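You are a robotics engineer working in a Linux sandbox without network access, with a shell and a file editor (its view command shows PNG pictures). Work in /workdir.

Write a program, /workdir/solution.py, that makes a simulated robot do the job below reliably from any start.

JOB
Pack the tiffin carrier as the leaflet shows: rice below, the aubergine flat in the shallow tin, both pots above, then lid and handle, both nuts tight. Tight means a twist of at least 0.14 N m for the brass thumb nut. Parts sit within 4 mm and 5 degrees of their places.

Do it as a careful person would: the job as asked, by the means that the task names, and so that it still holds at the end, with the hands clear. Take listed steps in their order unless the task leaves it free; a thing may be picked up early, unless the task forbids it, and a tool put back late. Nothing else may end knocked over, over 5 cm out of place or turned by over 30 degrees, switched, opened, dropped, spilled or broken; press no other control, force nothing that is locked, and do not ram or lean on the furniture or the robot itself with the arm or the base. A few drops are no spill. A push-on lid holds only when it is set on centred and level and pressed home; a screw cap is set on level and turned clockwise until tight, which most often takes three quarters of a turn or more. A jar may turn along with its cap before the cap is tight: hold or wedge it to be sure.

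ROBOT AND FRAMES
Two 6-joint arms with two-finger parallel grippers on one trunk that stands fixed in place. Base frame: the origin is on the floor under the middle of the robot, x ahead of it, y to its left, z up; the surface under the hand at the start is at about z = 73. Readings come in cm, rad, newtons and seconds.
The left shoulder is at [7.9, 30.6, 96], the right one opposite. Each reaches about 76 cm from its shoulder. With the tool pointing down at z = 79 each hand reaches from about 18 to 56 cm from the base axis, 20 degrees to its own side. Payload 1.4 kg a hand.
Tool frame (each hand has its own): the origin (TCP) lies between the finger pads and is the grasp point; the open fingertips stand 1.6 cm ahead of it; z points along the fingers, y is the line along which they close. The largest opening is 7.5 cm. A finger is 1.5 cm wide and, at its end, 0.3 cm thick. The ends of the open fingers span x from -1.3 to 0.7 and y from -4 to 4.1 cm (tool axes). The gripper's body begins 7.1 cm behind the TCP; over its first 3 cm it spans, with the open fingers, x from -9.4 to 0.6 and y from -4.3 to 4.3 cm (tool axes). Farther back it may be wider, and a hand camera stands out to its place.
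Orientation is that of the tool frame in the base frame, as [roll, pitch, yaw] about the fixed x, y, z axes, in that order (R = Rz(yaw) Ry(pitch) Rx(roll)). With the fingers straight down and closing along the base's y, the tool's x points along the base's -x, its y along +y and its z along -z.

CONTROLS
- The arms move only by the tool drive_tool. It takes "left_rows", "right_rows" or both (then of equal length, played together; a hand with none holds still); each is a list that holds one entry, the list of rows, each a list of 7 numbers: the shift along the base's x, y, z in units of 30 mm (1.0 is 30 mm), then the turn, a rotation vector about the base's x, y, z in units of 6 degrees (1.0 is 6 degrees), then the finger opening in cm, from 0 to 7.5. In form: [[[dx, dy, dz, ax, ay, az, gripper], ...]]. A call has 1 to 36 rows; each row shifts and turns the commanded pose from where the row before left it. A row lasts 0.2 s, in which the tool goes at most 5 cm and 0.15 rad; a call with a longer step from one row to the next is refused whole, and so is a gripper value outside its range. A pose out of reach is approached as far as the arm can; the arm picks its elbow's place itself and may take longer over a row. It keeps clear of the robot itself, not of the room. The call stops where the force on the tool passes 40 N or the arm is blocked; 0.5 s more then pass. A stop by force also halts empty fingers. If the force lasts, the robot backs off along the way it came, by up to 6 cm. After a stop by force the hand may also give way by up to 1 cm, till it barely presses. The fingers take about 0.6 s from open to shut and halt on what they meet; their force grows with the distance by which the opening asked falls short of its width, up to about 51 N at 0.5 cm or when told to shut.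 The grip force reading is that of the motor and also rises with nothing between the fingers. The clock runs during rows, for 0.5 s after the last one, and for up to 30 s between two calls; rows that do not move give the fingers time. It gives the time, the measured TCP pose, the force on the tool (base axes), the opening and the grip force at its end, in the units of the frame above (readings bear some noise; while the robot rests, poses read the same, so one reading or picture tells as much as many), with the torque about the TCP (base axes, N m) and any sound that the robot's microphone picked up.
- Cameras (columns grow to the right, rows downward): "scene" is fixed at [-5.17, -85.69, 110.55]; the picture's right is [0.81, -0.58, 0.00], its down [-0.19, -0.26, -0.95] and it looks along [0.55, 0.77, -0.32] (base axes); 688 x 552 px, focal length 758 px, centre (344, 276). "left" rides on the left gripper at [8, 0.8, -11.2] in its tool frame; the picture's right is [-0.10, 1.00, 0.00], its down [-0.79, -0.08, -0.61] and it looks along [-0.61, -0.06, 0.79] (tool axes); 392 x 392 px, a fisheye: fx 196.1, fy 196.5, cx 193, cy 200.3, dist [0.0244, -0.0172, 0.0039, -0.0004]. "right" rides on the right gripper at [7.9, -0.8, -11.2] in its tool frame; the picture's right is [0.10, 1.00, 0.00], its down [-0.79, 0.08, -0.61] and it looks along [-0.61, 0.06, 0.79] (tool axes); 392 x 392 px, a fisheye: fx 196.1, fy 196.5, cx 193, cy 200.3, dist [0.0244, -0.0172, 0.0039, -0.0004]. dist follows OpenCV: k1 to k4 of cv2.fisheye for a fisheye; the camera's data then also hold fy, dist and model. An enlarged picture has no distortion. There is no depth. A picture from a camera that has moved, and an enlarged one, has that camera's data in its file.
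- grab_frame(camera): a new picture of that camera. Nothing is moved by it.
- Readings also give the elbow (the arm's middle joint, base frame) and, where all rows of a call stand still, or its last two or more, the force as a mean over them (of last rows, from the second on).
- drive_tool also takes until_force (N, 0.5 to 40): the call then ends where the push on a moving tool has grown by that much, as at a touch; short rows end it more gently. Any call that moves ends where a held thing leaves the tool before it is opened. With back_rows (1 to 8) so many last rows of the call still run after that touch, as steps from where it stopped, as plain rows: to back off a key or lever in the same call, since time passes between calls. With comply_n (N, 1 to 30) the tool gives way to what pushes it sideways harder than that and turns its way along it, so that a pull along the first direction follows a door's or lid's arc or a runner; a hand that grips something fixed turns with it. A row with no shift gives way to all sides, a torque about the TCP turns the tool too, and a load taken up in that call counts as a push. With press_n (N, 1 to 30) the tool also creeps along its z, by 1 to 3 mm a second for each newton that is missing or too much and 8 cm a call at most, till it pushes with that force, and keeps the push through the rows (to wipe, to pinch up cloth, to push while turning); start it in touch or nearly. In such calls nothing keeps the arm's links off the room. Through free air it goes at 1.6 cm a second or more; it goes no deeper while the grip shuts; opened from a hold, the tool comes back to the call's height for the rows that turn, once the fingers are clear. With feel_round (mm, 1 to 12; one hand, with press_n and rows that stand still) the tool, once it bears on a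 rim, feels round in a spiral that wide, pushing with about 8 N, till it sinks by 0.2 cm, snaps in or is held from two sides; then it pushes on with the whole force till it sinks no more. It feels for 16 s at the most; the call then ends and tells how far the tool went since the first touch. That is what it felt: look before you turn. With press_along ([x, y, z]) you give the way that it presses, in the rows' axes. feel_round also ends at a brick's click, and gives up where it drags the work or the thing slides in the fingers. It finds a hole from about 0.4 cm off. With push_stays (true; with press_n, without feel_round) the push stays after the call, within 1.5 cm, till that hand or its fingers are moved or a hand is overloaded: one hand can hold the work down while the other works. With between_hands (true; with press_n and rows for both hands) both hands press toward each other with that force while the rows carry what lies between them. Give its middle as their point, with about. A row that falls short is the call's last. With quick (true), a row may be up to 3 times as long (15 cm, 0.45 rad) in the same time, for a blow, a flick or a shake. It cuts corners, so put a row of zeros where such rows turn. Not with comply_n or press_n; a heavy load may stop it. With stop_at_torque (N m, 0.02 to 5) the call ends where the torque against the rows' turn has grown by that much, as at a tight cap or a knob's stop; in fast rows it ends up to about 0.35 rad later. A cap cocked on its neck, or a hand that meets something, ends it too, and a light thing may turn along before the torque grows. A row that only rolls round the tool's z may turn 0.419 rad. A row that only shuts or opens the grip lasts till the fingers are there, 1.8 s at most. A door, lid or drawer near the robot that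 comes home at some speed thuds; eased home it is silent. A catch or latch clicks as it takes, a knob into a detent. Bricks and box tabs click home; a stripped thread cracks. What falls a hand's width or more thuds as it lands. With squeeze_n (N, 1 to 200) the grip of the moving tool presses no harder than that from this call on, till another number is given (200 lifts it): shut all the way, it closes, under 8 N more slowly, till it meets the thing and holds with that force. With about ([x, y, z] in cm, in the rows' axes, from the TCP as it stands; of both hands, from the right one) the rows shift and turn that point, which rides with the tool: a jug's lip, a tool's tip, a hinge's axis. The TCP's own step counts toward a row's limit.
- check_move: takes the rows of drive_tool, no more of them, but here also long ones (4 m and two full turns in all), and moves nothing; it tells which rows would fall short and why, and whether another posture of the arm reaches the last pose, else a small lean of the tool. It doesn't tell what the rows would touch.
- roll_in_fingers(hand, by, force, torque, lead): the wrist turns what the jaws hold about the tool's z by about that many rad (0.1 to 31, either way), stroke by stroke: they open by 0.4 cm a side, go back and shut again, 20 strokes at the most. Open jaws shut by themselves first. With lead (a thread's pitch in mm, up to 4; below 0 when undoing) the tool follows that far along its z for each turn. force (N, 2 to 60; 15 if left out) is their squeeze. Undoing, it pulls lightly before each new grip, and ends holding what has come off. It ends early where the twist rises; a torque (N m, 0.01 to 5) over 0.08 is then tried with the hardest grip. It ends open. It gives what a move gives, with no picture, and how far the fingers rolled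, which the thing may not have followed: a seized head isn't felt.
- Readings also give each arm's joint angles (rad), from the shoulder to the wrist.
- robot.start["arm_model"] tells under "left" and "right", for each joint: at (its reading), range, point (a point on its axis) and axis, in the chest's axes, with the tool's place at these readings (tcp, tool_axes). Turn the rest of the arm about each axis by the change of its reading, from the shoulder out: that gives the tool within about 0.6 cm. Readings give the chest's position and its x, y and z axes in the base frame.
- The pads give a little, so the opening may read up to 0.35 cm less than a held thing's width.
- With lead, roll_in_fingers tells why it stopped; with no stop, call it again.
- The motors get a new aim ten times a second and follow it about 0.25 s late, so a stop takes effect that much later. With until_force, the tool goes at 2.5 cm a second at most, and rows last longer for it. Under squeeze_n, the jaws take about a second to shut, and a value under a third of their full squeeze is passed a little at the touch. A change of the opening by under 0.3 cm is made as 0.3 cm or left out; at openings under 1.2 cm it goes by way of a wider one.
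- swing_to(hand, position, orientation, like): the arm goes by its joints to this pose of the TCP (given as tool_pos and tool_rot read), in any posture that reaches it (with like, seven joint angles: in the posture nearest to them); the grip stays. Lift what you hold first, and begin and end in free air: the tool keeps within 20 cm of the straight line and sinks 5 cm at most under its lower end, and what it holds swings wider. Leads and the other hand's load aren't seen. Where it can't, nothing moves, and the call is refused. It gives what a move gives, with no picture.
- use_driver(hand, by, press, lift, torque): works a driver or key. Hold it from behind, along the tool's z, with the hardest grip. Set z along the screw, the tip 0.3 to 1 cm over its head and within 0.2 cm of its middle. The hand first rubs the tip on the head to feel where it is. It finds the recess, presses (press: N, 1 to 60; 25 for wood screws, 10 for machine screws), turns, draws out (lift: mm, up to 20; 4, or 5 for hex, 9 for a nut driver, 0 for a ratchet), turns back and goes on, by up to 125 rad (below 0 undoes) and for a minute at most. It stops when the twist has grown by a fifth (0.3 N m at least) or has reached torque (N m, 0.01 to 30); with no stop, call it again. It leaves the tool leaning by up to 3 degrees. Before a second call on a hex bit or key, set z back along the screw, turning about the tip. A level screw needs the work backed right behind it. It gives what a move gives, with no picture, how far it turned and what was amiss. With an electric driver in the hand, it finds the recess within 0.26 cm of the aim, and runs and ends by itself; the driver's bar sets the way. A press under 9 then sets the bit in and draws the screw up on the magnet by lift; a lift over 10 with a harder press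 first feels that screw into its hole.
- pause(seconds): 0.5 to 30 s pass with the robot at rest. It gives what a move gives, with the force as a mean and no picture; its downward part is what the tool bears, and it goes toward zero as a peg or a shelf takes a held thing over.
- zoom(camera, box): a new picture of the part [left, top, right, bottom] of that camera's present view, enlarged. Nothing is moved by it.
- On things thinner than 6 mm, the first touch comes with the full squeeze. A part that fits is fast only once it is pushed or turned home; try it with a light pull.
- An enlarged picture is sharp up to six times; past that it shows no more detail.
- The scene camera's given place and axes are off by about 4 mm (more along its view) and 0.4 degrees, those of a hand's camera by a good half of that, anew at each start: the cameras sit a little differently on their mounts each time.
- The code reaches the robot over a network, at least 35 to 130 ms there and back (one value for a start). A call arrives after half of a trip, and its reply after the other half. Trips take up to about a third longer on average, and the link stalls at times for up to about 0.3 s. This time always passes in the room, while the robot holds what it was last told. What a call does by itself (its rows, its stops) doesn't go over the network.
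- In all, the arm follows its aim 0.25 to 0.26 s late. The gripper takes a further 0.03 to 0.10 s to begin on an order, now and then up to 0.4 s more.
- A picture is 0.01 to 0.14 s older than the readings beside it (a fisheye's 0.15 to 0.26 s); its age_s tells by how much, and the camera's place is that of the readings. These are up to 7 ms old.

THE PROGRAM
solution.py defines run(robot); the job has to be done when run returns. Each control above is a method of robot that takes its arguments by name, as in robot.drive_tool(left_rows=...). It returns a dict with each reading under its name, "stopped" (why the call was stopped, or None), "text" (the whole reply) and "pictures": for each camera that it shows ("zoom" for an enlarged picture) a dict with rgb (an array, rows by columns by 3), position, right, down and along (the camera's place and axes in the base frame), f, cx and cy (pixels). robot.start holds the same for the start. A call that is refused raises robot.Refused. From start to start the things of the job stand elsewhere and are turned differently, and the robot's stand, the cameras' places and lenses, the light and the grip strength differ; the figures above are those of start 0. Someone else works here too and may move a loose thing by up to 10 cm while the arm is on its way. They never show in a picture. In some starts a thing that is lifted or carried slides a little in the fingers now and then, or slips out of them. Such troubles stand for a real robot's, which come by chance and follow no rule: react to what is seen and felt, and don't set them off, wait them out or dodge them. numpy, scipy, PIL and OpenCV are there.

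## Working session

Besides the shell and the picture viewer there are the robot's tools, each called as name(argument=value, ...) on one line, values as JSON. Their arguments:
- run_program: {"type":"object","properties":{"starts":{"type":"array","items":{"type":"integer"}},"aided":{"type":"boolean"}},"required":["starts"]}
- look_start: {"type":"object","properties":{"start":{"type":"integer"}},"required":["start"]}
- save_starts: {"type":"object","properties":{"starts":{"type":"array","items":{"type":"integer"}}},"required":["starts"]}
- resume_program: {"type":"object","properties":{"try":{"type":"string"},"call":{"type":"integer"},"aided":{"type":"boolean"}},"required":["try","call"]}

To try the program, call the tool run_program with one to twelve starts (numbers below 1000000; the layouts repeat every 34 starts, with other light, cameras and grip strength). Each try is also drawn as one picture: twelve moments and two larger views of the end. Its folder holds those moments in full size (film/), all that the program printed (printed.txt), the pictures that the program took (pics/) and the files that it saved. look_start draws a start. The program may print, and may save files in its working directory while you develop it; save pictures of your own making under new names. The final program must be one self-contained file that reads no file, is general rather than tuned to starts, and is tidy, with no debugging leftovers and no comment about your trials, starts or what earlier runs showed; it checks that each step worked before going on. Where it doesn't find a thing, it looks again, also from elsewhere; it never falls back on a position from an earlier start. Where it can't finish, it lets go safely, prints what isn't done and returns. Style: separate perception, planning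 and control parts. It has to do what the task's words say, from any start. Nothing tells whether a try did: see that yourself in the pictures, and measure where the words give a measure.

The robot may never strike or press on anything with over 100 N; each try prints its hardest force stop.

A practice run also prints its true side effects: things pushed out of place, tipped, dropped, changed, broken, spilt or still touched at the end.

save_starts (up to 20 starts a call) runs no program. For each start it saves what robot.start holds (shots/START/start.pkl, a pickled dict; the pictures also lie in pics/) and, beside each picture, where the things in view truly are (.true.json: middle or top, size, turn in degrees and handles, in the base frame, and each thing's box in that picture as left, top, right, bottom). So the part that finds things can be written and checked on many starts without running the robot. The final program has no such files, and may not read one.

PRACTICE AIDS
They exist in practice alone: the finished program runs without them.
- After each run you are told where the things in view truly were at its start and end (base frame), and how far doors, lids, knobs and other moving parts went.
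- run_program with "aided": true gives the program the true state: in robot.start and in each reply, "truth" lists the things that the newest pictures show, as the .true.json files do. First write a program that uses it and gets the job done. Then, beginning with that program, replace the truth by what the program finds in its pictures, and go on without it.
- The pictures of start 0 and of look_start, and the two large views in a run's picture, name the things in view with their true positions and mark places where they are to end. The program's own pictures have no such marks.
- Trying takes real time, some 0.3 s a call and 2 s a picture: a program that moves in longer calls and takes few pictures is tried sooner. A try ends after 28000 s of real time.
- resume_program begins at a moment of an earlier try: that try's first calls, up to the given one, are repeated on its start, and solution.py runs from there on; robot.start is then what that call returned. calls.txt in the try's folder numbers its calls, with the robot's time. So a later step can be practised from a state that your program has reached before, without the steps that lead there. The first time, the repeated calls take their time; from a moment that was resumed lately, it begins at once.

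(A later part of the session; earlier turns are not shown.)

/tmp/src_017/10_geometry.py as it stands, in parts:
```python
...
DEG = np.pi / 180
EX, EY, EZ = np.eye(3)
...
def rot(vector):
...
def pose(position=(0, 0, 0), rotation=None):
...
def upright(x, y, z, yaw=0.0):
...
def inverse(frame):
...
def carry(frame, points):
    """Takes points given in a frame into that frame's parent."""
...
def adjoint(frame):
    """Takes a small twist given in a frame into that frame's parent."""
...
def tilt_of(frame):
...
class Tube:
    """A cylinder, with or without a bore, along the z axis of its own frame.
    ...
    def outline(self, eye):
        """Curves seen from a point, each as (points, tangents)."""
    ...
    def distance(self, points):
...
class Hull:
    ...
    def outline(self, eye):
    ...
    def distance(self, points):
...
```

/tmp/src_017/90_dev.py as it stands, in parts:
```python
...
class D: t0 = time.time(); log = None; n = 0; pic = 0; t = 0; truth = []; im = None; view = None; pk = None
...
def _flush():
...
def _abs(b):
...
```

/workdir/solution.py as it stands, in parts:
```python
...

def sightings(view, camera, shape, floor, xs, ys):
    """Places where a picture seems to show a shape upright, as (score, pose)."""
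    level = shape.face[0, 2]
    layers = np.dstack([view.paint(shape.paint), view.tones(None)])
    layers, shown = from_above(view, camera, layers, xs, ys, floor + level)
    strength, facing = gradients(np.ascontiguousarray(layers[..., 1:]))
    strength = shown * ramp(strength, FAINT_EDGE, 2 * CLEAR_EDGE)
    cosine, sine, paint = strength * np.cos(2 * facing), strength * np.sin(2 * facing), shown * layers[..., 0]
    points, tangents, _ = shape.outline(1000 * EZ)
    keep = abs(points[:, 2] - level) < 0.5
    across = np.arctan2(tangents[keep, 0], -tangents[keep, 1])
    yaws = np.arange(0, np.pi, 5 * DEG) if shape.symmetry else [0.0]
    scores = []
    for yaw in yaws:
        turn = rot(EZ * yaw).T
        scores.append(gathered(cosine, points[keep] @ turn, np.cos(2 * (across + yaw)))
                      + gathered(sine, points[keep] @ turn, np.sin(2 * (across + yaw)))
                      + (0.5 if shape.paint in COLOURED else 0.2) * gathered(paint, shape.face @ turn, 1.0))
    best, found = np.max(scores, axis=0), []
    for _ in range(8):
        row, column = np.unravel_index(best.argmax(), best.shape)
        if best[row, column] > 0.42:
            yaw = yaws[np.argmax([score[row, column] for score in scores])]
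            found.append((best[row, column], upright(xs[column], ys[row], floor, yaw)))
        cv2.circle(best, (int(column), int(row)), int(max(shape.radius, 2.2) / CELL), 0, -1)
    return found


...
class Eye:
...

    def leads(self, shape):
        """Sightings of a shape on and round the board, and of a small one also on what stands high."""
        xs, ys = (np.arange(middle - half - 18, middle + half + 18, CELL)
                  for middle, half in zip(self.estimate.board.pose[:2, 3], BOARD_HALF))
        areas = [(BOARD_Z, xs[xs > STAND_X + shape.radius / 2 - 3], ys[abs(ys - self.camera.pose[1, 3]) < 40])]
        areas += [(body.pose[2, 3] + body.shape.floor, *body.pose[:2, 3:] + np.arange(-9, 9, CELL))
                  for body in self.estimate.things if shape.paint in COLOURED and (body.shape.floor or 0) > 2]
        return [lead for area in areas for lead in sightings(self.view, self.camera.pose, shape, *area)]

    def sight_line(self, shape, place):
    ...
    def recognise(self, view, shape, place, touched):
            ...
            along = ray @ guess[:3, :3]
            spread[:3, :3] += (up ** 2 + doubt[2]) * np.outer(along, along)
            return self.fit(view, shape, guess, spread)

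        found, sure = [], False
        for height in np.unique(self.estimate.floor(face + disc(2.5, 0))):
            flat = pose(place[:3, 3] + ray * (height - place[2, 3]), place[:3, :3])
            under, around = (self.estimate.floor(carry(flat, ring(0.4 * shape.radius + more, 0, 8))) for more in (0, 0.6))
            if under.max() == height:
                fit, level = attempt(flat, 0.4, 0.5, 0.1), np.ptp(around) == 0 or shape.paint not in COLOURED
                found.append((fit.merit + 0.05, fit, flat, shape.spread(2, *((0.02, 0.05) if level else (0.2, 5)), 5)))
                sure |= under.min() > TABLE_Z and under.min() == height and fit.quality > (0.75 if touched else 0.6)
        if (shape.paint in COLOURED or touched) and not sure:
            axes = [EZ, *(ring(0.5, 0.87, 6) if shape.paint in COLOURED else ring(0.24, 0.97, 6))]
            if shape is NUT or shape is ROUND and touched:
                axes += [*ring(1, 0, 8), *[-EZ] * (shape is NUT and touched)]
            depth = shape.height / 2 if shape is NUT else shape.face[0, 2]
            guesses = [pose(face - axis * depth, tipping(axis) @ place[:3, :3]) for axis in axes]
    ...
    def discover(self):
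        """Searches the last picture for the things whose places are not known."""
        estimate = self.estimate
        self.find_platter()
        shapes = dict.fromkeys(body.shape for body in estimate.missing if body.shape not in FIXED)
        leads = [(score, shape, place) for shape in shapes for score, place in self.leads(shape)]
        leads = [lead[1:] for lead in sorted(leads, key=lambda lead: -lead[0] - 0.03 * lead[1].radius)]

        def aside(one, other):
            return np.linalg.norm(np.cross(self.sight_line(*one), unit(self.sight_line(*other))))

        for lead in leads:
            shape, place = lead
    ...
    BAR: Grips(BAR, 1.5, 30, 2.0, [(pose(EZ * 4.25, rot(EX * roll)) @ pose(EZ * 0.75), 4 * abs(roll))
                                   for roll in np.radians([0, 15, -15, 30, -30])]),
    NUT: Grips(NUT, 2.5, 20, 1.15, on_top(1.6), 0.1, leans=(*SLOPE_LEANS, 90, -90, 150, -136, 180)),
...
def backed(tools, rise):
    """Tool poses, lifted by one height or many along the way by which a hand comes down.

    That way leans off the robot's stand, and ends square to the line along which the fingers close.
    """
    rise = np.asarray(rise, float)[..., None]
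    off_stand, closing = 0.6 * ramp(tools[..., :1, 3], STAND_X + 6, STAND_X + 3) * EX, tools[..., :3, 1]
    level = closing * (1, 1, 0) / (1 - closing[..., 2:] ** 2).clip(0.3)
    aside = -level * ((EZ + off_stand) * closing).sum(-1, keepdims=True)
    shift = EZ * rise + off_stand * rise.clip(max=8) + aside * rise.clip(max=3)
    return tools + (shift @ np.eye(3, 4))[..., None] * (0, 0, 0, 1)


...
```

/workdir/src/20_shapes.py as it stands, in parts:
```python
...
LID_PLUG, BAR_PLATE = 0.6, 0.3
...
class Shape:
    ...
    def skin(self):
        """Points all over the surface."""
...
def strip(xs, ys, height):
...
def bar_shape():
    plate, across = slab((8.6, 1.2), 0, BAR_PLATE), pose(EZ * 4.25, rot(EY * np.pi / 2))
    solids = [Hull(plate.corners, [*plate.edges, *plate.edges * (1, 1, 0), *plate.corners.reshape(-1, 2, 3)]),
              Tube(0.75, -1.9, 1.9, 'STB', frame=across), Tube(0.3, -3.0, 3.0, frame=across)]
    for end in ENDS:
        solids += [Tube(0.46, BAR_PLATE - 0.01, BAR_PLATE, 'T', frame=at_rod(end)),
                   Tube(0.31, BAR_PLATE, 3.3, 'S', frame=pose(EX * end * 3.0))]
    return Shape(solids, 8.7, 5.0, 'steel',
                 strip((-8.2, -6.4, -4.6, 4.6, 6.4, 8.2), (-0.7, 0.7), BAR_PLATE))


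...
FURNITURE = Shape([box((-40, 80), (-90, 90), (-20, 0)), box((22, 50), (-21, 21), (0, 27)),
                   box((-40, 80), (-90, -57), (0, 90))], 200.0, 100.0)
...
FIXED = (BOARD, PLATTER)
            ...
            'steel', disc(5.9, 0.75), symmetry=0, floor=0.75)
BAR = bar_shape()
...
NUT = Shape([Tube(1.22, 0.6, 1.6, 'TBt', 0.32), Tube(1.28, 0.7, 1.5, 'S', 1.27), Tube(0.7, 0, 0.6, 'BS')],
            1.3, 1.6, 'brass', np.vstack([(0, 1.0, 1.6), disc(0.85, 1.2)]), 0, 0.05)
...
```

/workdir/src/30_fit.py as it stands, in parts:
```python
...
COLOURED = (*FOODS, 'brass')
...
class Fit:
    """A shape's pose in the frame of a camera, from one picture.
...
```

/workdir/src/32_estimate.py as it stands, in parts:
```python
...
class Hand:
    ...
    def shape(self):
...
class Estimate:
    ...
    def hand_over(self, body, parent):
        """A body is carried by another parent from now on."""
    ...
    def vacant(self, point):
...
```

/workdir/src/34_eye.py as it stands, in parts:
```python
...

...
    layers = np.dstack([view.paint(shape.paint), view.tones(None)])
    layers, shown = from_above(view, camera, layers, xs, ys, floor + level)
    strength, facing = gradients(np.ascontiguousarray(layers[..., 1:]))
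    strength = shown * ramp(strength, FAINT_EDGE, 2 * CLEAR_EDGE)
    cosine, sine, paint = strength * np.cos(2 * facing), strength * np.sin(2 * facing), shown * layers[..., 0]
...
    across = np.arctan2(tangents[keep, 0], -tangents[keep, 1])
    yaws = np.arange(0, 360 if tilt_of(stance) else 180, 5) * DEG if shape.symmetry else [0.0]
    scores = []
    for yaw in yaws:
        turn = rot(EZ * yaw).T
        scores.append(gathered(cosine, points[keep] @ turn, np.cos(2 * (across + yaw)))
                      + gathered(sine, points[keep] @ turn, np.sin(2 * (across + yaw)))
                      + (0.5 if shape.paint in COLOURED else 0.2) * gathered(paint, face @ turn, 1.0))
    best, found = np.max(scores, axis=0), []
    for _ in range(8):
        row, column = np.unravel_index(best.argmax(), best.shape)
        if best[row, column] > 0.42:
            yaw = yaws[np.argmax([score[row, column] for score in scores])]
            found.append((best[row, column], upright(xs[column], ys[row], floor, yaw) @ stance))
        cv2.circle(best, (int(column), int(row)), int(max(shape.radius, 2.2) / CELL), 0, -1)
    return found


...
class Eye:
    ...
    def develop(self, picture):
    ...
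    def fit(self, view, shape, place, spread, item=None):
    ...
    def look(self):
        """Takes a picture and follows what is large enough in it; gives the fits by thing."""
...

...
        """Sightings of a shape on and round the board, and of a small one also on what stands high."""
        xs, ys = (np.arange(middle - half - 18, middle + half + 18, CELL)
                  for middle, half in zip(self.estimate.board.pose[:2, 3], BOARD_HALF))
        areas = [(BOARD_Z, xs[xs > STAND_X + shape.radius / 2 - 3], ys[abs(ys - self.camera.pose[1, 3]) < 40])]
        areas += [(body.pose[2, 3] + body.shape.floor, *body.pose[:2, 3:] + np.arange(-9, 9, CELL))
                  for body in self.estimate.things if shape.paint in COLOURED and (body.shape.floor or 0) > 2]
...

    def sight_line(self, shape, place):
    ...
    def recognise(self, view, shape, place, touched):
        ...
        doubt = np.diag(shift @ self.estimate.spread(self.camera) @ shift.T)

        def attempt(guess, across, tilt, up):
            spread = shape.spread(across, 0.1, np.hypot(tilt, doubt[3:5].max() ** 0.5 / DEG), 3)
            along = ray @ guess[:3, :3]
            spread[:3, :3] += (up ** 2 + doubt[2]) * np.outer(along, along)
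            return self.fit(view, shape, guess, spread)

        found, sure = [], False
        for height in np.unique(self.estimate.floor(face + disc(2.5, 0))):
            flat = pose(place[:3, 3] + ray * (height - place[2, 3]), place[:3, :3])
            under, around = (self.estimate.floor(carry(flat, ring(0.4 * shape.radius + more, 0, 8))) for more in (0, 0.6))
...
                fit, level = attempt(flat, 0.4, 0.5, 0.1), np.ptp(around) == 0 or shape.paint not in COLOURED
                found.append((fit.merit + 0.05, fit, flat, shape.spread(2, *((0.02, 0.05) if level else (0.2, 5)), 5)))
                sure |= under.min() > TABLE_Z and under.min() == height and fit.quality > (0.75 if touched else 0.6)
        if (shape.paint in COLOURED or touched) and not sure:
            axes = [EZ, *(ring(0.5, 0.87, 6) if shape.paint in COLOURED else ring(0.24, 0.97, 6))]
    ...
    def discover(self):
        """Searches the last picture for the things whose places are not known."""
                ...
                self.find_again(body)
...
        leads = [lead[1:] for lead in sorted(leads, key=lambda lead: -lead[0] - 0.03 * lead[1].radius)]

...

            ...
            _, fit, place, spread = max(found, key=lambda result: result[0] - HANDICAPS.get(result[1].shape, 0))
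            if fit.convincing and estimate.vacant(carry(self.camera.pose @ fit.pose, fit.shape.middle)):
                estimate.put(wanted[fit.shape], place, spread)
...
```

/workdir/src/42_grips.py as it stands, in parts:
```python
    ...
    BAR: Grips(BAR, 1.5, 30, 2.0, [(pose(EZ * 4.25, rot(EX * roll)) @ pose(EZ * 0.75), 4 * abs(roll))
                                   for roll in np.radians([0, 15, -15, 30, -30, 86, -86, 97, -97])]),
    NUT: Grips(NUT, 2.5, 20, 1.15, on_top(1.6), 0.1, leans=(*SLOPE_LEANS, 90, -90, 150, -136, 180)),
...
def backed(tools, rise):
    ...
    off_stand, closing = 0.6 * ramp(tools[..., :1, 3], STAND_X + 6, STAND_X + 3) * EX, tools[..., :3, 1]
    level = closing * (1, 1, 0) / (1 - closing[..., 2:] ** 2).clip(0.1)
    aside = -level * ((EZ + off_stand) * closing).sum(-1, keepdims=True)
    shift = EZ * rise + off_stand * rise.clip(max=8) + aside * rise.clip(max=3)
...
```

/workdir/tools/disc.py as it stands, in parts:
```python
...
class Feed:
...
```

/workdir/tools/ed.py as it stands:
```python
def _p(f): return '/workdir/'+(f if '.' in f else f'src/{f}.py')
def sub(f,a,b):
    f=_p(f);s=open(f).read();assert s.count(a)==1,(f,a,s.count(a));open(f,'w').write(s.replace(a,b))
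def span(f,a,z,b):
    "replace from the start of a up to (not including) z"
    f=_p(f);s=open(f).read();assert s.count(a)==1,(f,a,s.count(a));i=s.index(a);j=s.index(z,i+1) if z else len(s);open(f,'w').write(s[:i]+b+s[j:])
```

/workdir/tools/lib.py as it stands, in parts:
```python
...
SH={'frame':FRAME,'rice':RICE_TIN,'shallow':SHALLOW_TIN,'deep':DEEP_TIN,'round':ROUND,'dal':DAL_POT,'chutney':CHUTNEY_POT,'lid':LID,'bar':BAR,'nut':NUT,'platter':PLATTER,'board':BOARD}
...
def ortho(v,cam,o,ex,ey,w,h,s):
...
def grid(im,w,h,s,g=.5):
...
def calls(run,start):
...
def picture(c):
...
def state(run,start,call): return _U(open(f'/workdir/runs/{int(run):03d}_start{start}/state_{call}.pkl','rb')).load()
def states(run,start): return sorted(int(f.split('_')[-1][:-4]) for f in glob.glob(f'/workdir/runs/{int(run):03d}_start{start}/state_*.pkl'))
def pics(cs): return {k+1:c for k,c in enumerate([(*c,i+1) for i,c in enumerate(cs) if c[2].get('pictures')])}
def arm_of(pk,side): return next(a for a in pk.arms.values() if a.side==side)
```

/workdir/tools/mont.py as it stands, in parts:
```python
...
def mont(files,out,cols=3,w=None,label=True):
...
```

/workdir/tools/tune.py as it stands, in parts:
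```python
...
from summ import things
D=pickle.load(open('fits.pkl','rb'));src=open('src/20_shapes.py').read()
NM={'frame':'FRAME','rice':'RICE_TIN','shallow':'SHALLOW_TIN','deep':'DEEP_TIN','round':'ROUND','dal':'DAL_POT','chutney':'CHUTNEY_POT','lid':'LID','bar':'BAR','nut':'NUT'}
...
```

View /tmp/m.jpg

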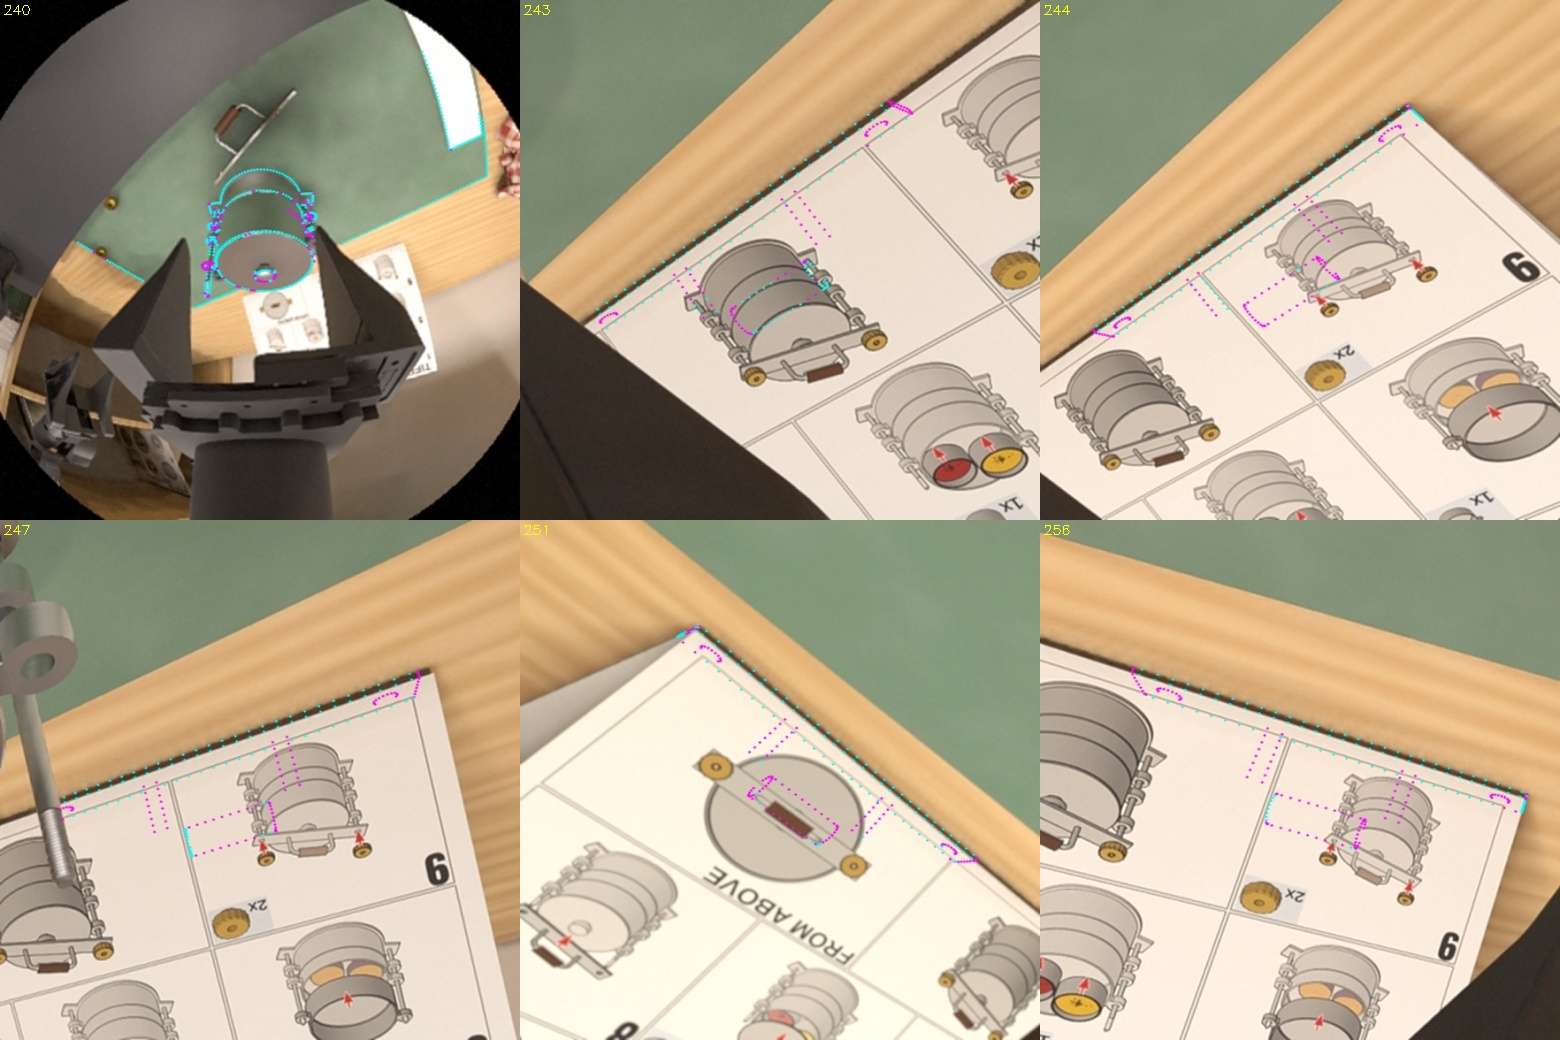

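```bash
cd /workdir; cat > tools/_e.py <<'E'
from ed import *
sub('20_shapes','''BAR = bar_shape()
''','''BAR = bar_shape()
FALLEN_BAR = pose(EZ * 1.2, rot(EX * 97 * DEG))  # how the handle lies on its side
''')
sub('34_eye','''def sightings(view, camera, shape, floor, xs, ys):
    """Places where a picture seems to show a shape upright, as (score, pose)."""
    level = shape.face[0, 2]
''','''def sightings(view, camera, shape, floor, xs, ys, stance=np.eye(4)):
    """Places where a picture seems to show a shape, upright or in some other stance, as (score, pose)."""
    face, level = carry(stance, shape.face), carry(stance, shape.face[0] * EZ)[2]
''')
sub('34_eye','''    points, tangents, _ = shape.outline(1000 * EZ)
    keep = abs(points[:, 2] - level) < 0.5
''','''    points, tangents, _ = shape.outline(1000 * stance[2, :3])
    points, tangents = carry(stance, points), tangents @ stance[:3, :3].T
    keep = (abs(points[:, 2] - level) < 0.5) & (abs(tangents[:, 2]) < 0.5)
''')
sub('34_eye',"np.arange(0, np.pi, 5 * DEG) if shape.symmetry","np.arange(0, 360 if tilt_of(stance) else 180, 5) * DEG if shape.symmetry")
sub('34_eye',"shape.face @ turn","face @ turn")
sub('34_eye',"upright(xs[column], ys[row], floor, yaw)))","upright(xs[column], ys[row], floor, yaw) @ stance))")
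sub('34_eye','''    def leads(self, shape):''','''    def leads(self, shape, touched=False):''')
sub('34_eye','''        return [lead for area in areas for lead in sightings(self.view, self.camera.pose, shape, *area)]
''','''        areas += [(*areas[0], FALLEN_BAR)] * (shape is BAR and touched)
        into = inverse(self.estimate.board.pose)
        return [(score, place) for area in areas for score, place in sightings(self.view, self.camera.pose, shape, *area)
                if FURNITURE.distance(carry(into @ place, shape.middle)) > 0]
''')
sub('34_eye','''            if under.max() == height:
''','''            if under.max() == height and not tilt_of(place):
''')
span('34_eye','''        shapes = dict.fromkeys(''','''        leads = [lead[1:]''','''        shapes = {body.shape: body.touched for body in estimate.missing if body.shape not in FIXED and not body.loaded}
        leads = [(score, shape, place) for shape in shapes for score, place in self.leads(shape, shapes[shape])]
''')
sub('42_grips',"[0, 15, -15, 30, -30]","[0, 15, -15, 30, -30, 86, -86, 97, -97]")
sub('42_grips',".clip(0.3)\n    aside",".clip(0.1)\n    aside")
E
python3 tools/_e.py; grep -n -A4 'def tilt_of\|def levelled\|def upright' src/10_geometry.py; cat tools/disc.py; cat tools/dry.py | head -120
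```

```text
56:def upright(x, y, z, yaw=0.0):
57-    return pose((x, y, z), rot(EZ * yaw))
58-
59-
60-def inverse(frame):
--
99:def tilt_of(frame):
100-    return np.arccos(np.clip(frame[2, 2], -1, 1))
101-
102-
103-def tipping(axis):
--
109:def levelled(frame, height=0.0):
110-    return pose((*frame[:2, 3], height), tipping(frame[:3, 2]).T @ frame[:3, :3])
111-
112-
113-def gap(first, second):
# disc.py run:start .. [k=v]: reruns the first search on recorded pictures
from replay import *
import multiprocessing as mp
class Feed:
    class Refused(Exception):pass
    def grab_frame(s,camera):
        _flush();D.pic=s.k;return {'pictures':{camera:picture(s.cur)}}
    def zoom(s,camera,box):
        _flush();D.pic=s.z=s.z+1
        b=np.array(box,float)
        best=min(s.zooms,key=lambda c:abs(b-c[1]['box']).max(),default=None)
        if best and abs(b-best[1]['box']).max()<0.2*(b[2]-b[0]):return {'pictures':{'zoom':picture(best)}}
        s.syn+=1;p=picture(s.cur);v=View(p);r=v.rays(np.array([b[:2],b[2:],b[[0,3]],b[[2,1]]]));r=r[:,:2]/r[:,2:].clip(.2)
        f=392/np.ptp(r,axis=0).max();c=196-f*(r.min(0)+r.max(0))/2
        g=np.dstack([*np.meshgrid((np.arange(392)+.5-c[0])/f,(np.arange(392)+.5-c[1])/f),np.ones((392,392))])
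        q=dict(p,rgb=sample(p['rgb'],v.project(g)[0]),f=f,fy=f,cx=c[0],cy=c[1],model=None);return {'pictures':{'zoom':q}}
def one(a):
    run,st=map(int,a.split(':'));r=Feed();r.start,cs=calls(run,st);r.syn=0;r.z=500
    D.log=io.StringIO();D.im=None;pk=Packer(r)
    lg=open(f'/workdir/runs/{run:03d}_start{st}/log.txt').read();m=re.search(r'\[c(\d+) [^]]*\] (STEP pack|SITE)',lg)
    ps=list(pics(cs[:int(m[1]) if m else 400]).items());T={};n=0;out=[];seen=set()
    for i,(k,c) in enumerate(ps):
        if c[0]=='zoom':continue
        r.cur,r.k=c,k;r.zooms=[x for _,x in itertools.takewhile(lambda x:x[1][0]=='zoom',ps[i+1:])];D.truth=c[2].get('truth')
        arm=arm_of(pk,c[1]['camera']);n+=1
        if n<=6:
            arm.eye.look();arm.eye.calibrate();(arm.eye.find_platter if pk.estimate.board.known else arm.eye.find_board)()
        else:
            pk.look(arm);arm.eye.discover()
            for b in [pk.carrier,*pk.loose]:
                if b.known and b not in seen:
                    seen.add(b);t=_true(b)
                    if not t or np.linalg.norm(b.centre-t['centre'])>2.2 or abs(tilt_of(b.pose)/DEG-t['tilt'])>8:out.append(f'BAD p{k} '+_abs(b))
            if not pk.estimate.missing or n>13:break
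    _flush()
    if os.environ.get('V'):print('\n'.join(q for q in D.log.getvalue().split('\n') if '?' in q or 'disc' in q))
    return f'{a} n{n-6} syn{r.syn} '+' '.join(out)+' '+' '.join('MISS-'+_nm(b.shape) for b in pk.estimate.missing)
from replay import _flush,_true,_abs,_nm
if __name__=='__main__':
    A=[a for a in sys.argv[1:] if ':' in a] or [f"{int(d.split('/')[-1][:3])}:{d.split('start')[-1]}" for d in sorted(glob.glob('/workdir/runs/01[05789]_start*'))]
    for kv in sys.argv[1:]:
        if '=' in kv:k,v=kv.split('=');P[k]=float(v)
    print('; '.join(x.strip() for x in mp.Pool(2).map(one,A,1)))
# logic/planner dry run with ideal perception and an ideal arm
from lib import *
from summ import things
import signal
V=os.environ.get('V')
class Mock:
    class Refused(Exception):pass
    def __init__(s,n):
        s.start=pickle.load(open(f'/workdir/shots/{n}/start.pkl','rb'));s.r=dict(s.start);s.r.pop('pictures');s.t=0;s.p=0;s.c=0
    def drive_tool(s,**k):
        s.c+=1;s.t+=.6
        for side in SIDES:
            if side+'_rows' in k:
                T=read_pose(s.r,side);rows=k[side+'_rows'][0];s.t+=.2*len(rows);assert len(rows)<=36
                for r in rows:
                    q=3 if k.get('quick') else 1
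                    assert np.linalg.norm(r[:3])*3<5*q and np.linalg.norm(r[3:6])*6*DEG<(.419 if abs(unit(r[3:6])@T[:3,2])>.999 else .15*q) and 0<=r[6]<=7.5,r
                    T[:3,3]+=np.array(r[:3])*3;T[:3,:3]=rot(np.radians(r[3:6])*6)@T[:3,:3]
                s.r=dict(s.r);s.r[side+'_tool_pos']=T[:3,3];s.r[side+'_tool_rot']=Rotation.from_matrix(T[:3,:3]).as_euler('xyz');s.r[side+'_grip_width']=max(r[6],s.w);s.r['stopped']=None
                if k.get('press_n'):s.r[side+'_tool_pos']=T[:3,3]-1.2*EZ;s.k=0
                if k.get('stop_at_torque'):s.k+=1;s.r['stopped']='torque' if s.k>12 else None
                s.r[side+'_wrist_torque']=[0,0,.4*(s.k>12)]
        return s.r
    w=k=0
    def roll_in_fingers(s,**k): return dict(s.r,text='tight',stopped=None)
    def pause(s,**k): return s.r
class F: good=True;share=1;quality=.8;painted=1;merit=1.3;surprise=0;convincing=True
def look(e): m.p+=1;return {b:F for b in e.estimate.things}
def cu(e,*a): m.p+=1
def fb(e):
    pl=[t for t in TR if 'platter' in t['name']][0]['centre'];e.estimate.put(e.estimate.board,upright(pl[0]+3.5,pl[1]-34.2,73),spread_of(0,0,0,0))
def disc_(e,*a):
    for b in e.estimate.missing:
        t=next((t for t in TR if shape_of(t['name']) is b.shape),None)
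        if t is None:
            print('unseen',b.name,end=' ');p=PK.planner.parking_spots(b)[-1]
        else:
            TR.remove(t);p=true_pose(t)
            if t['tilt']:
                d=carry(inverse(e.estimate.board.pose),t['centre'])[:2]/BOARD_HALF;k=abs(d).argmax();ax=np.eye(3)[k]*np.sign(d[k])*np.sin(t['tilt']*DEG)+EZ*np.cos(t['tilt']*DEG)
                p=pose(t['centre']-ax*b.shape.height/2,tipping(ax))
        e.estimate.put(b,p,spread_of(0,0,0,0))
Eye.look=look;Eye.close_up=cu;Eye.track=lambda *a:F;Eye.calibrate=lambda e:0;Eye.find_board=fb;Eye.find_platter=lambda e:0;Eye.discover=disc_
def wrapm(c,n,f):
    o=getattr(c,n)
    def g(*a,**k):
        t=time.process_time();r=o(*a,**k);TM[n]=TM.get(n,0)+time.process_time()-t;f(r,*a);return r
    setattr(c,n,g)
def init(r,s,rb):
    global PK;PK=s
wrapm(Packer,'__init__',init)
wrapm(Planner,'site',lambda r,s,*a:print('site',None if r[0] is None else (*r[0][:2,3].round().astype(int).tolist(),round(yaw_of(r[0])/DEG)),[b.name for b in r[1]],end=' '))
def rt(r,s,h,e):
    if r is None and not os.environ.get('GO'):print('NOWAY',h.side,[(p[:3,3].round(1),round(heading(h,p)/DEG),round(np.arcsin(-p[2,0])/DEG),h.linkage.solve(p)[0].round(2),h.room(p).round(2)) for p in (h.pose,e)]);pickle.dump((s,h,e),open('/tmp/noway.pkl','wb')) if 0 else 0;raise SystemExit
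wrapm(Planner,'route',rt);wrapm(Planner,'lookouts',lambda *a:0);wrapm(Planner,'parking',lambda *a:0)
CO={}
def sb(s,msg):
    Exception.__init__(s,msg)
    if 'no grip' in msg:
        b=next(b for b in PK.loose if b.name in msg);g=LEAFLET[len(PK.packed)][2];pl=PK.planner;gr=GRIPS[b.kind]
        print('NOGRIP',b.name,b.pose[:3,3],b.pose[:3,2],[(h.side,pl.pick_costs(h,b).min(0)[:11].round(1),descent_costs(h,PK.carrier.pose@g@gr.poses,OVER_RODS-g[2,3],gr.narrow,pl.obstacles(h,[b])).min(0)[:11].round(1)) for h in PK.arms]);raise SystemExit
if not os.environ.get('GO'):Setback.__init__=sb
if V:wrapm(Planner,'watch',lambda r,s,*a:print([(t[:2,3].tolist(),round(heading(h,t)/DEG),round(np.arcsin(-t[2,0])/DEG),h.room(t).round(2).item()) for h,t in s.rests.items()]))
wrapm(Planner,'packing',lambda r,*a:CO.__setitem__(r.grip.tobytes()+r.hand.side.encode(),r.cost))
def pk(r,s,b,mv,*a):
    arm,g=s.arms[mv.hand],mv.grip
    print(f"{b.name[:4]}:{arm.side[0]}{round(np.arcsin(-g[2,0])/DEG):d}/{CO.get(g.tobytes()+arm.side.encode(),0):.1f}",end=' ');CO.clear()
_pk0=Handler.pick
def pick(s,b,*a): m.w=GRIPS[b.kind].width;return _pk0(s,b,*a)
Handler.pick=pick;wrapm(Handler,'pick',pk);wrapm(Handler,'set_down',lambda r,s,a,b,p:print('>',end=' '))
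IM=[]
def px(p):return np.c_[200-3.3*p[:,1],260-3.3*p[:,0]].astype('i4')
def dr(sh,p,c):cv2.polylines(IM[-1],[cv2.convexHull(px(carry(p,sh.skin())))],True,c,1,cv2.LINE_AA)
def ds(r,s,*a):
    IM.append(np.full((260,400,3),255,'u1'));cv2.putText(IM[-1],str(n),(5,20),0,.7,(0,0,0))
    for b in s.estimate.things:dr(b.shape,b.pose,(0,0,0))
    for h in s.estimate.hands:cv2.circle(IM[-1],px(h.linkage.base[None])[0].tolist(),int(3.3*45),(200,200,200))
    if r[0] is not None:dr(FRAME,r[0],(0,0,255))
wrapm(Planner,'site',ds);wrapm(Handler,'set_down',lambda r,s,a,b,p:dr(b.shape,p,(255,0,0)) if b.shape is not FRAME else 0)
if os.environ.get('DEV'):
    exec(open('/workdir/src/90_dev.py').read());WATCHDOG=999
    if os.environ['DEV']!='1':exec(open('/workdir/'+os.environ['DEV']).read())
for n in map(int,sys.argv[1:]):
    os.makedirs(f'/tmp/dry/start{n}',exist_ok=True);os.chdir(f'/tmp/dry/start{n}')
    signal.alarm(400);TM={};TR=things(n);m=Mock(n);print(n,end=' ')
    try:run(m)
    except SystemExit:pass
    print(f'| {m.t:.0f}s {m.c}c {m.p}p',{k:round(v) for k,v in TM.items()} if V else '',flush=True)
if IM:mont(IM,'/workdir/pics/m.jpg',4)
```

```bash
cd /workdir; cat > tools/_a.py <<'E'
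from disc import *
from replay import _flush,_true,_abs,_nm
r=Feed();r.start,cs=calls(17,62);r.syn=0;r.z=500;ps=list(pics(cs).items())
for i,(k,c) in enumerate(ps):
    if c[3]<530 or c[0]=='zoom' or k>310:continue
    D.log=io.StringIO();D.im=None;pk=state(17,62,528);b=next(b for b in pk.loose if b.shape is BAR);pk.estimate.hand_over(b,None);b.known=False
    r.cur,r.k=c,k;r.zooms=[];D.truth=c[2].get('truth');arm=arm_of(pk,c[1]['camera']);arm.eye.robot=r
    arm.eye.look();arm.eye.discover();_flush()
    print(k,_abs(b) if b.known else '-',[q.strip() for q in D.log.getvalue().split('\n') if '?' in q])
E
timeout 400 python3 tools/_a.py
```

```text
240 - ['p501 ?bar 53s14v100p100', 'p502 ?bar! 17v100p46']
242 - ['p503 ?bar 53s9v100p96', 'p504 ?bar! 16v81p100']
246 - ['p505 ?bar! 23v73p99']
249 - ['p506 ?bar! 41s15v100p64']
250 - ['p507 ?bar! 32s33v93p87', 'p508 ?bar! 32v100p100']
254 - ['p509 ?bar! 20v100p100']
255 bar [35.4 46.  74.8] t21 err[11.9 33.7 -0.4] T97 ['p510 ?bar! 19v100p89', 'p511 ?bar! 12v75p100', 'p512 ?bar 59v45p100']
258 - ['p513 ?bar! 12v62p100']
262 - ['p514 ?bar 46s12v100p29']
263 - ['p515 ?bar! 40s21v100p45']
267 - ['p517 ?bar! 28v100p99']
272 - ['p518 ?bar! 22v100p99', 'p519 ?bar! 12s13v100p88']
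273 - ['p520 ?bar! 15v100p100', 'p521 ?bar! 24v100p78', 'p522 ?bar! 30v96p78', 'p523 ?bar! 12v73p89']
274 - []
275 - ['p524 ?bar 52s14v100p39', 'p525 ?bar! 12v100p59 ?bar! 22s14v100p70']
276 - ['p526 ?bar! 21v100p100']
279 - ['p527 ?bar! 26v100p100']
282 - ['p528 ?bar! 18v100p100', 'p529 ?bar! 13v94p97']
283 - ['p530 ?bar 49v100p95', 'p531 ?bar! 16v78p75']
286 - ['p532 ?bar 54s18v100p72', 'p533 ?bar! 40v72p98', 'p534 ?bar! 16s16v82p79', 'p535 ?bar! 21s12v100p56', 'p536 ?bar! 25v100p97', 'p537 ?bar! 28v100p100']
290 bar [23.  12.1 74.6] t78 err[-0.5 -0.2 -0.6] T97 ['p538 ?bar 60v87p91']
293 - ['p539 ?bar! 38s11v100p67']
294 - ['p540 ?bar 55s21v100p90', 'p541 ?bar! 18v80p75']
298 - ['p542 ?bar! 20v100p100', 'p543 ?bar! 13s12v90p90']
299 - ['p544 ?bar 51s10v41p100', 'p545 ?bar! 15s16v71p94']
301 - []
304 - ['p546 ?bar! 33s10v100p70']
305 - ['p547 ?bar! 32v100p91']
310 - ['p548 ?bar! 26v100p100']
```

```bash
cd /workdir; grep -n "dbg\|chdir" tools/replay.py | cut -c1-200; ls -t /tmp/rp/dbg 2>/dev/null | head -3; d=$(dirname $(find /tmp /workdir/dbg -name 538.jpg -mmin -20 2>/dev/null | head -1)); echo $d; python3 tools/mont.py /tmp/m.jpg 4 440 $d/{501,503,505,507,509,512,514,524,530,532,538,540}.jpg
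```

```text
4:exec(open('/workdir/src/90_dev.py').read().replace("cv2.imwrite(f'dbg/","cv2.imwrite(f'/tmp/dbg/"));os.makedirs('/tmp/dbg',exist_ok=True)
/tmp/dbg
```

View /tmp/m.jpg

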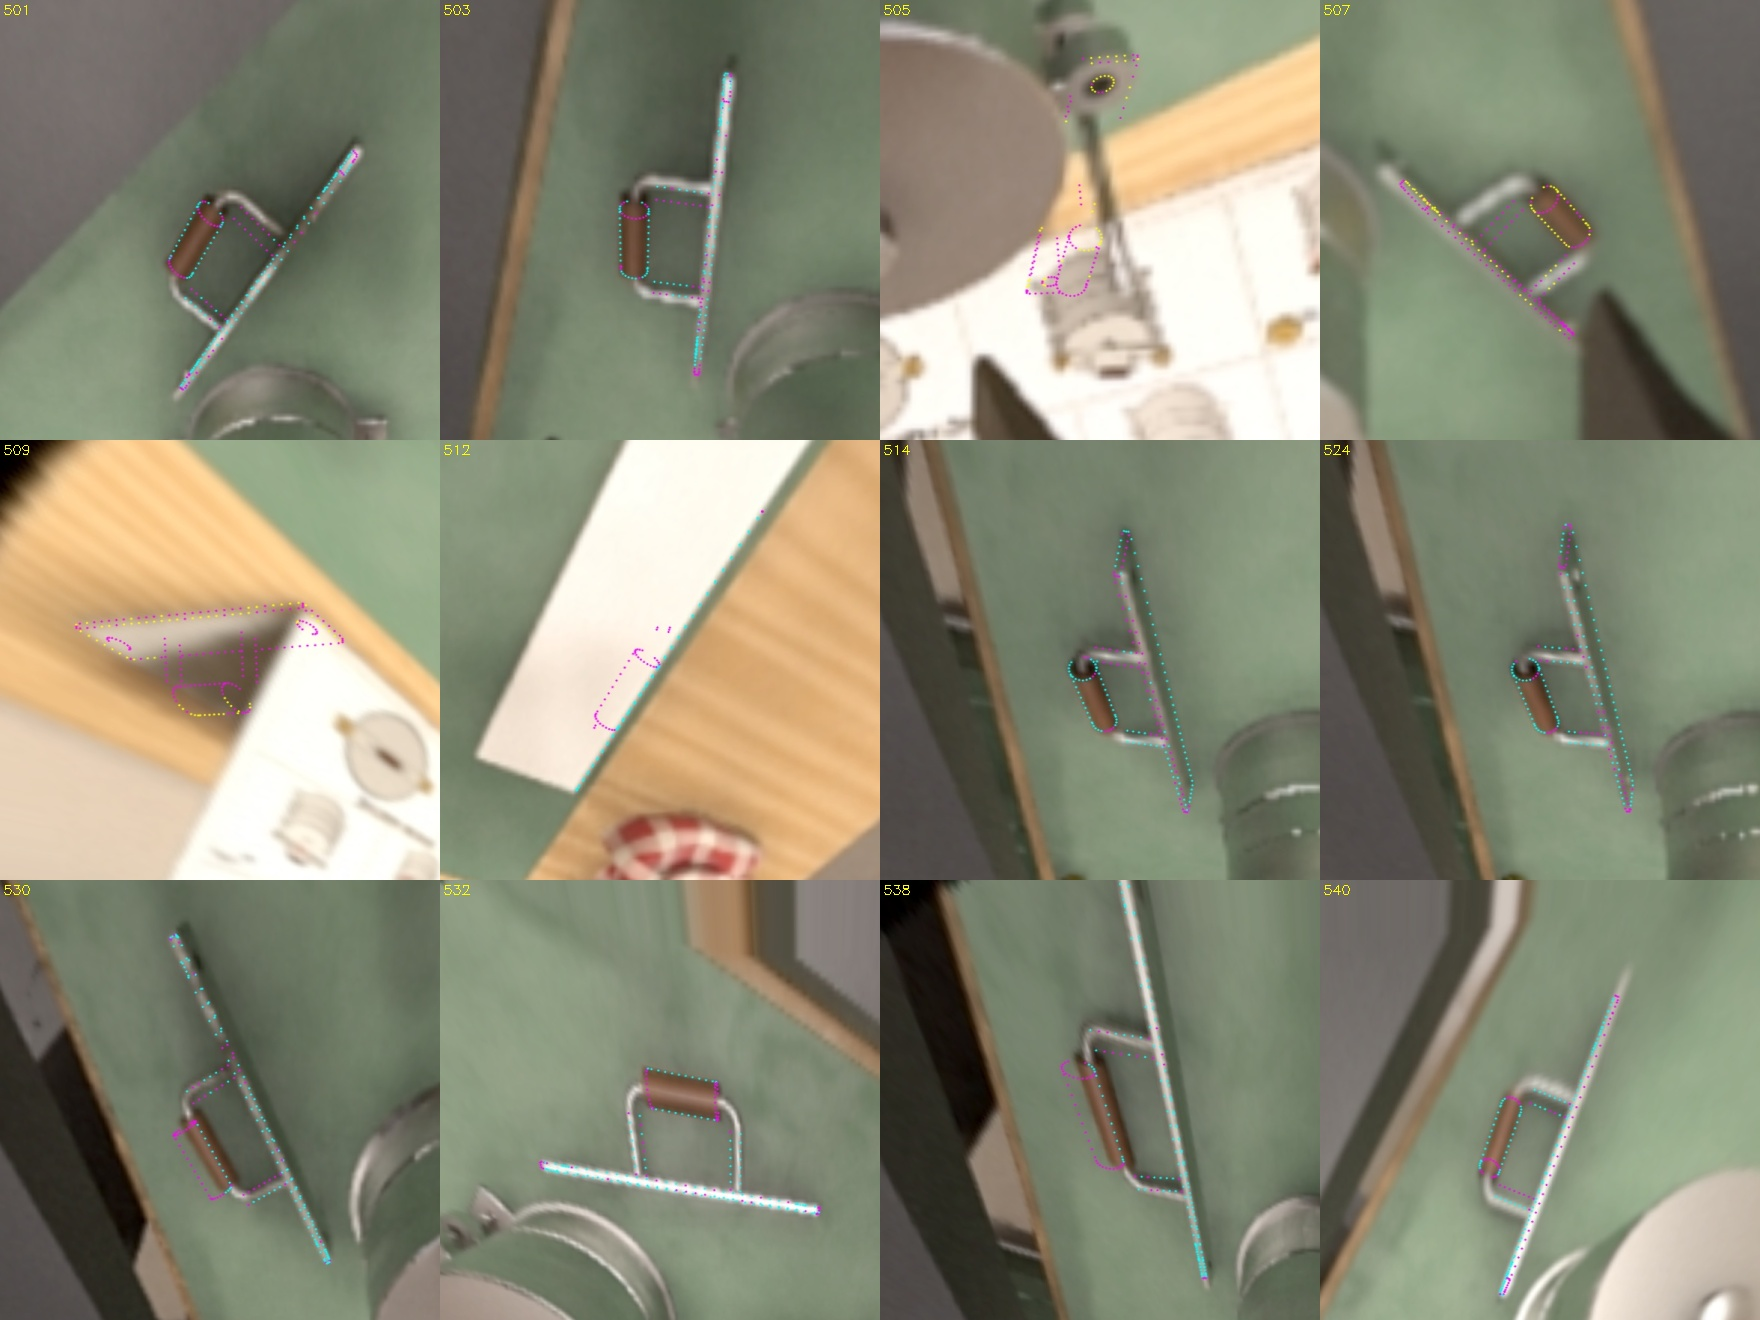

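```bash
cd /workdir; cat > tools/_e.py <<'E'
from ed import *
sub('34_eye','''        def attempt(guess, across, tilt, up):
            spread = shape.spread(across,''','''        def spread_at(*sizes):
            stance = adjoint(pose(rotation=place[:3, :3]))
            return stance.T @ shape.spread(*sizes) @ stance

        def attempt(guess, across, tilt, up):
            spread = spread_at(across,''')
sub('34_eye','''        found, sure = [], False
''','''        found, sure, foot = [], False, carry(place, shape.skin())[:, 2].min()
''')
sub('34_eye',"(height - place[2, 3])","(height - foot)")
sub('34_eye'," and not tilt_of(place):",":")
sub('34_eye',"flat, shape.spread(2, *(","flat, spread_at(2, *(")
sub('34_eye',"        if (shape.paint in COLOURED or touched) and not sure:","        if (shape.paint in COLOURED or touched and not tilt_of(place)) and not sure:")
sub('34_eye',"            if fit.convincing and estimate.vacant(","            if fit.convincing and fit.share > 0.6 and estimate.vacant(")
E
python3 tools/_e.py; cat > tools/_b.py <<'E'
from lib import *
print([round(s.skin()[:,2].min(),3) for s in SH.values()])
# real zooms of the bar on the carrier, seen from the side
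ims=[]
for s in (37,44,48,74,76,85,86,90,98):
    st,cs=calls(17,s);S=states(17,s)
    for c in S:
        pk=state(17,s,c)
        if len(pk.packed)==11:break
    b=[x for x in pk.packed if x.shape is BAR][0];best=None
    for i in range(c-80,c):
        if cs[i][0]!='zoom':continue
        e=arm_of(pk,cs[i][1]['camera']).eye;v=e.develop(picture(cs[i]));eye=inverse(inverse(e.camera.pose)@b.pose)[:3,3]
        if abs(eye[1])<0.7*abs(eye[0]):continue
        f=Fit(v,BAR,inverse(e.camera.pose)@b.pose,BAR.spread(.3,.3,2,2))
        if f.share>.8 and(best is None or f.quality>best.quality):best=f
    if best:
        im=ortho(best.view,inverse(best.pose),(0,0,0),EX,EZ,(-5,5),(-.5,5.5),55);ims.append(grid(im,(-5,5),(-.5,5.5),55,.7));print(s,best.quality)
mont(ims,'/tmp/m.jpg',3)
E
timeout 400 python3 tools/_b.py
```

```text
[np.float64(0.0), np.float64(0.0), np.float64(0.0), np.float64(0.0), np.float64(0.0), np.float64(0.0), np.float64(0.0), np.float64(0.0), np.float64(0.0), np.float64(0.0), np.float64(0.0), np.float64(0.0)]
37 0.6160350642649992
44 0.5775141549145786
85 0.44131773451142686
98 0.6192318283037962
```

View /tmp/m.jpg

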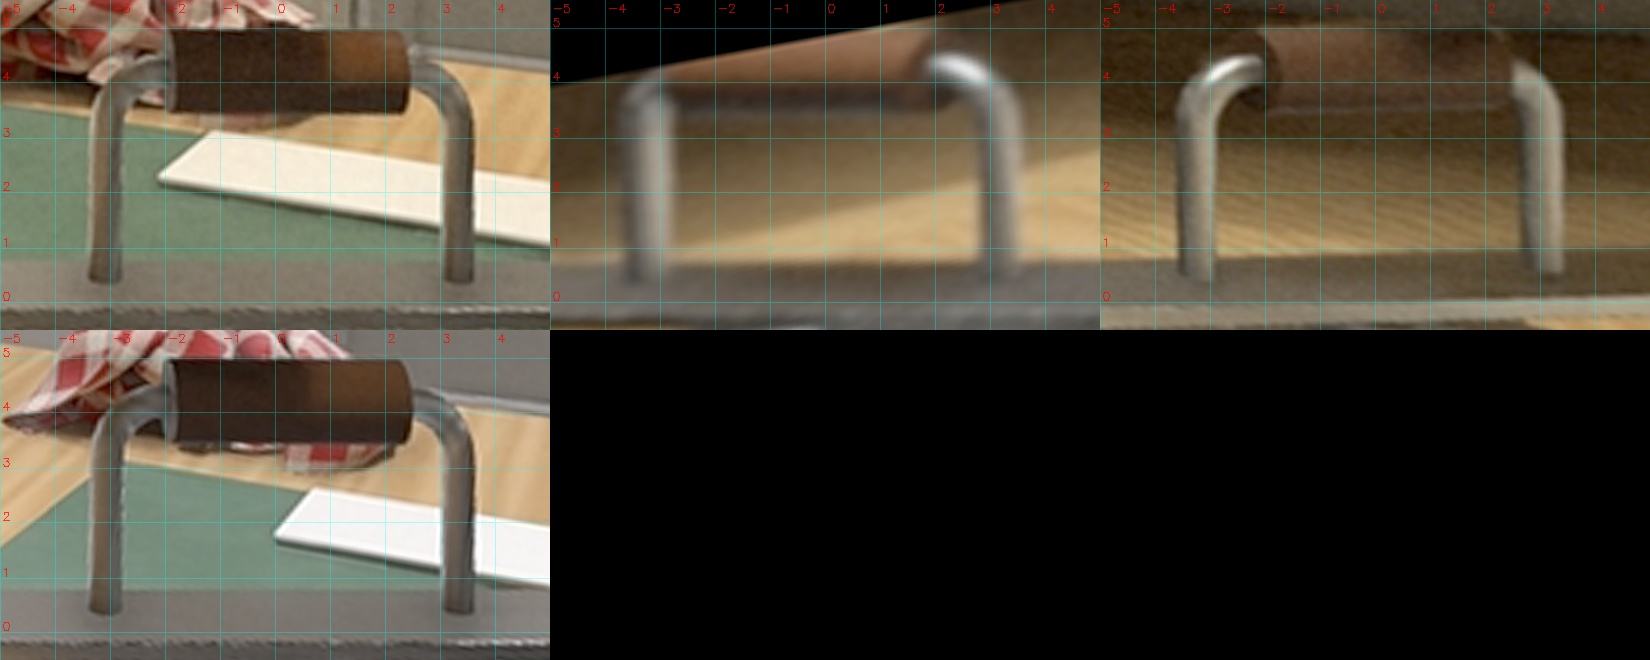

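```bash
cd /workdir; cat tools/bench.py | head -40; cat > tools/_e.py <<'E'
from ed import *
sub('20_shapes',"pose(EZ * 4.25, rot(EY","pose(EZ * 4.2, rot(EY")
sub('20_shapes',"-1.9, 1.9, 'STB'","-2.1, 2.1, 'STB'")
sub('20_shapes',"Tube(0.3, -3.0, 3.0,","Tube(0.3, -3.2, 3.2,")
sub('20_shapes',"Tube(0.31, BAR_PLATE, 3.3, 'S', frame=pose(EX * end * 3.0))","Tube(0.3, BAR_PLATE, 3.3, 'S', frame=pose(EX * end * 3.2))")
sub('42_grips',"EZ * 4.25","EZ * 4.2")
E
(timeout 250 python3 tools/bench.py 17 bar 2>&1 | tail -14 | cut -c1-220); python3 tools/_e.py; (timeout 250 python3 tools/bench.py 17 bar 2>&1 | tail -14| cut -c1-220)
```

```text
# bench.py RUN shapes [k=v ..]: replays the perception of recorded pack steps; prints errors
from replay import *
import multiprocessing as mp
def steps(run,kinds):
    out=[]
    for d in sorted(glob.glob(f'/workdir/runs/{int(run):03d}_start*')):
        s=int(d.split('start')[-1]);k=0
        for q in open(d+'/log.txt'):
            m=re.match(r"\[c(\d+) .*STEP pack \['(\w+)'\]",q)
            if m:
                if m[2] in kinds and s!=42:out.append((int(run),s,int(m[1]),k))
                k+=1
    return out
def settle(a,*x,**k):a.play([STILL]);return 0
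Arm.settle=settle;Arm.follow=settle;Arm.approach=settle
Arm.miss=lambda *a:(np.zeros(3),np.zeros(3))
_old={}
exec(open('/tmp/src_015/44_plan.py').read().replace('class Planner','class OldPlanner')) if 0 else 0
def one(a):
    run,s,c,k=a
    L_=open(f'/workdir/runs/{run:03d}_start{s}/log.txt').read();i=L_.index('STEP pack',L_.index(f'[c{c} '))
    m=re.search(r'PICK [\w ]+? (left|right) \[([^]]*)\]',L_[i:])
    if not m:return a,[],[]
    side,at=m[1],np.array(m[2].split(),float)
    if 'SET DOWN' in L_[i:L_.find('INSERT',i)]:return a,[],[]
    Planner.packing=lambda p,h,b,g,place=None:Move((h.side!=side)*99+np.linalg.norm(b.centre-at)/100,h,np.eye(4),g)
    Planner.opening=lambda *a:5.0;Packer.set_up=lambda s:0
    Packer.sits=lambda *a:True
    try:replay(*a,show='^zzz')
    except Exception as e:return a,[],['EXC'+repr(e)[:60]]
    E=[];bad=[]
    for q in D.log.getvalue().split('\n'):
        if os.environ.get('V') and re.search('obs|UNSEEN|confirm|SETB|^ +p',q):print(re.sub(r' t\d+ w\d+ u\d+| y-?[\d.]+| F\[.*| sd\[[^]]*\]','',re.sub(' +',' ',q)))
        m=re.search(r'rel \[([^]]*)\] ax\[([^]]*)\].*TRUE \[([^]]*)\] t(\d+)',q)
        if m and 'obs' in q:
            e=np.array(m[1].split(),float)-np.array(m[3].split(),float);E.append((np.hypot(*e[:2]),e[2],np.hypot(*np.array(m[2].split(),float))-int(m[4])))
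        if 'UNSEEN' in q or 'SETBACK' in q:bad.append(q.split('] ')[1][:40])
    return a,E,bad
if __name__=='__main__':
    for kv in sys.argv[3:]:k,v=kv.split('=');P[k]=float(v)
{} 12 steps 59 obs; xy [0.09 0.19 0.22 0.23] |z| [0.07 0.16 0.27 0.31] zmean -0.05 tilt [0.89 1.9  2.29]
   []
{} 12 steps 59 obs; xy [0.07 0.14 0.15 0.16] |z| [0.04 0.09 0.1  0.13] zmean 0.04 tilt [0.4  0.7  1.08]
   []
```

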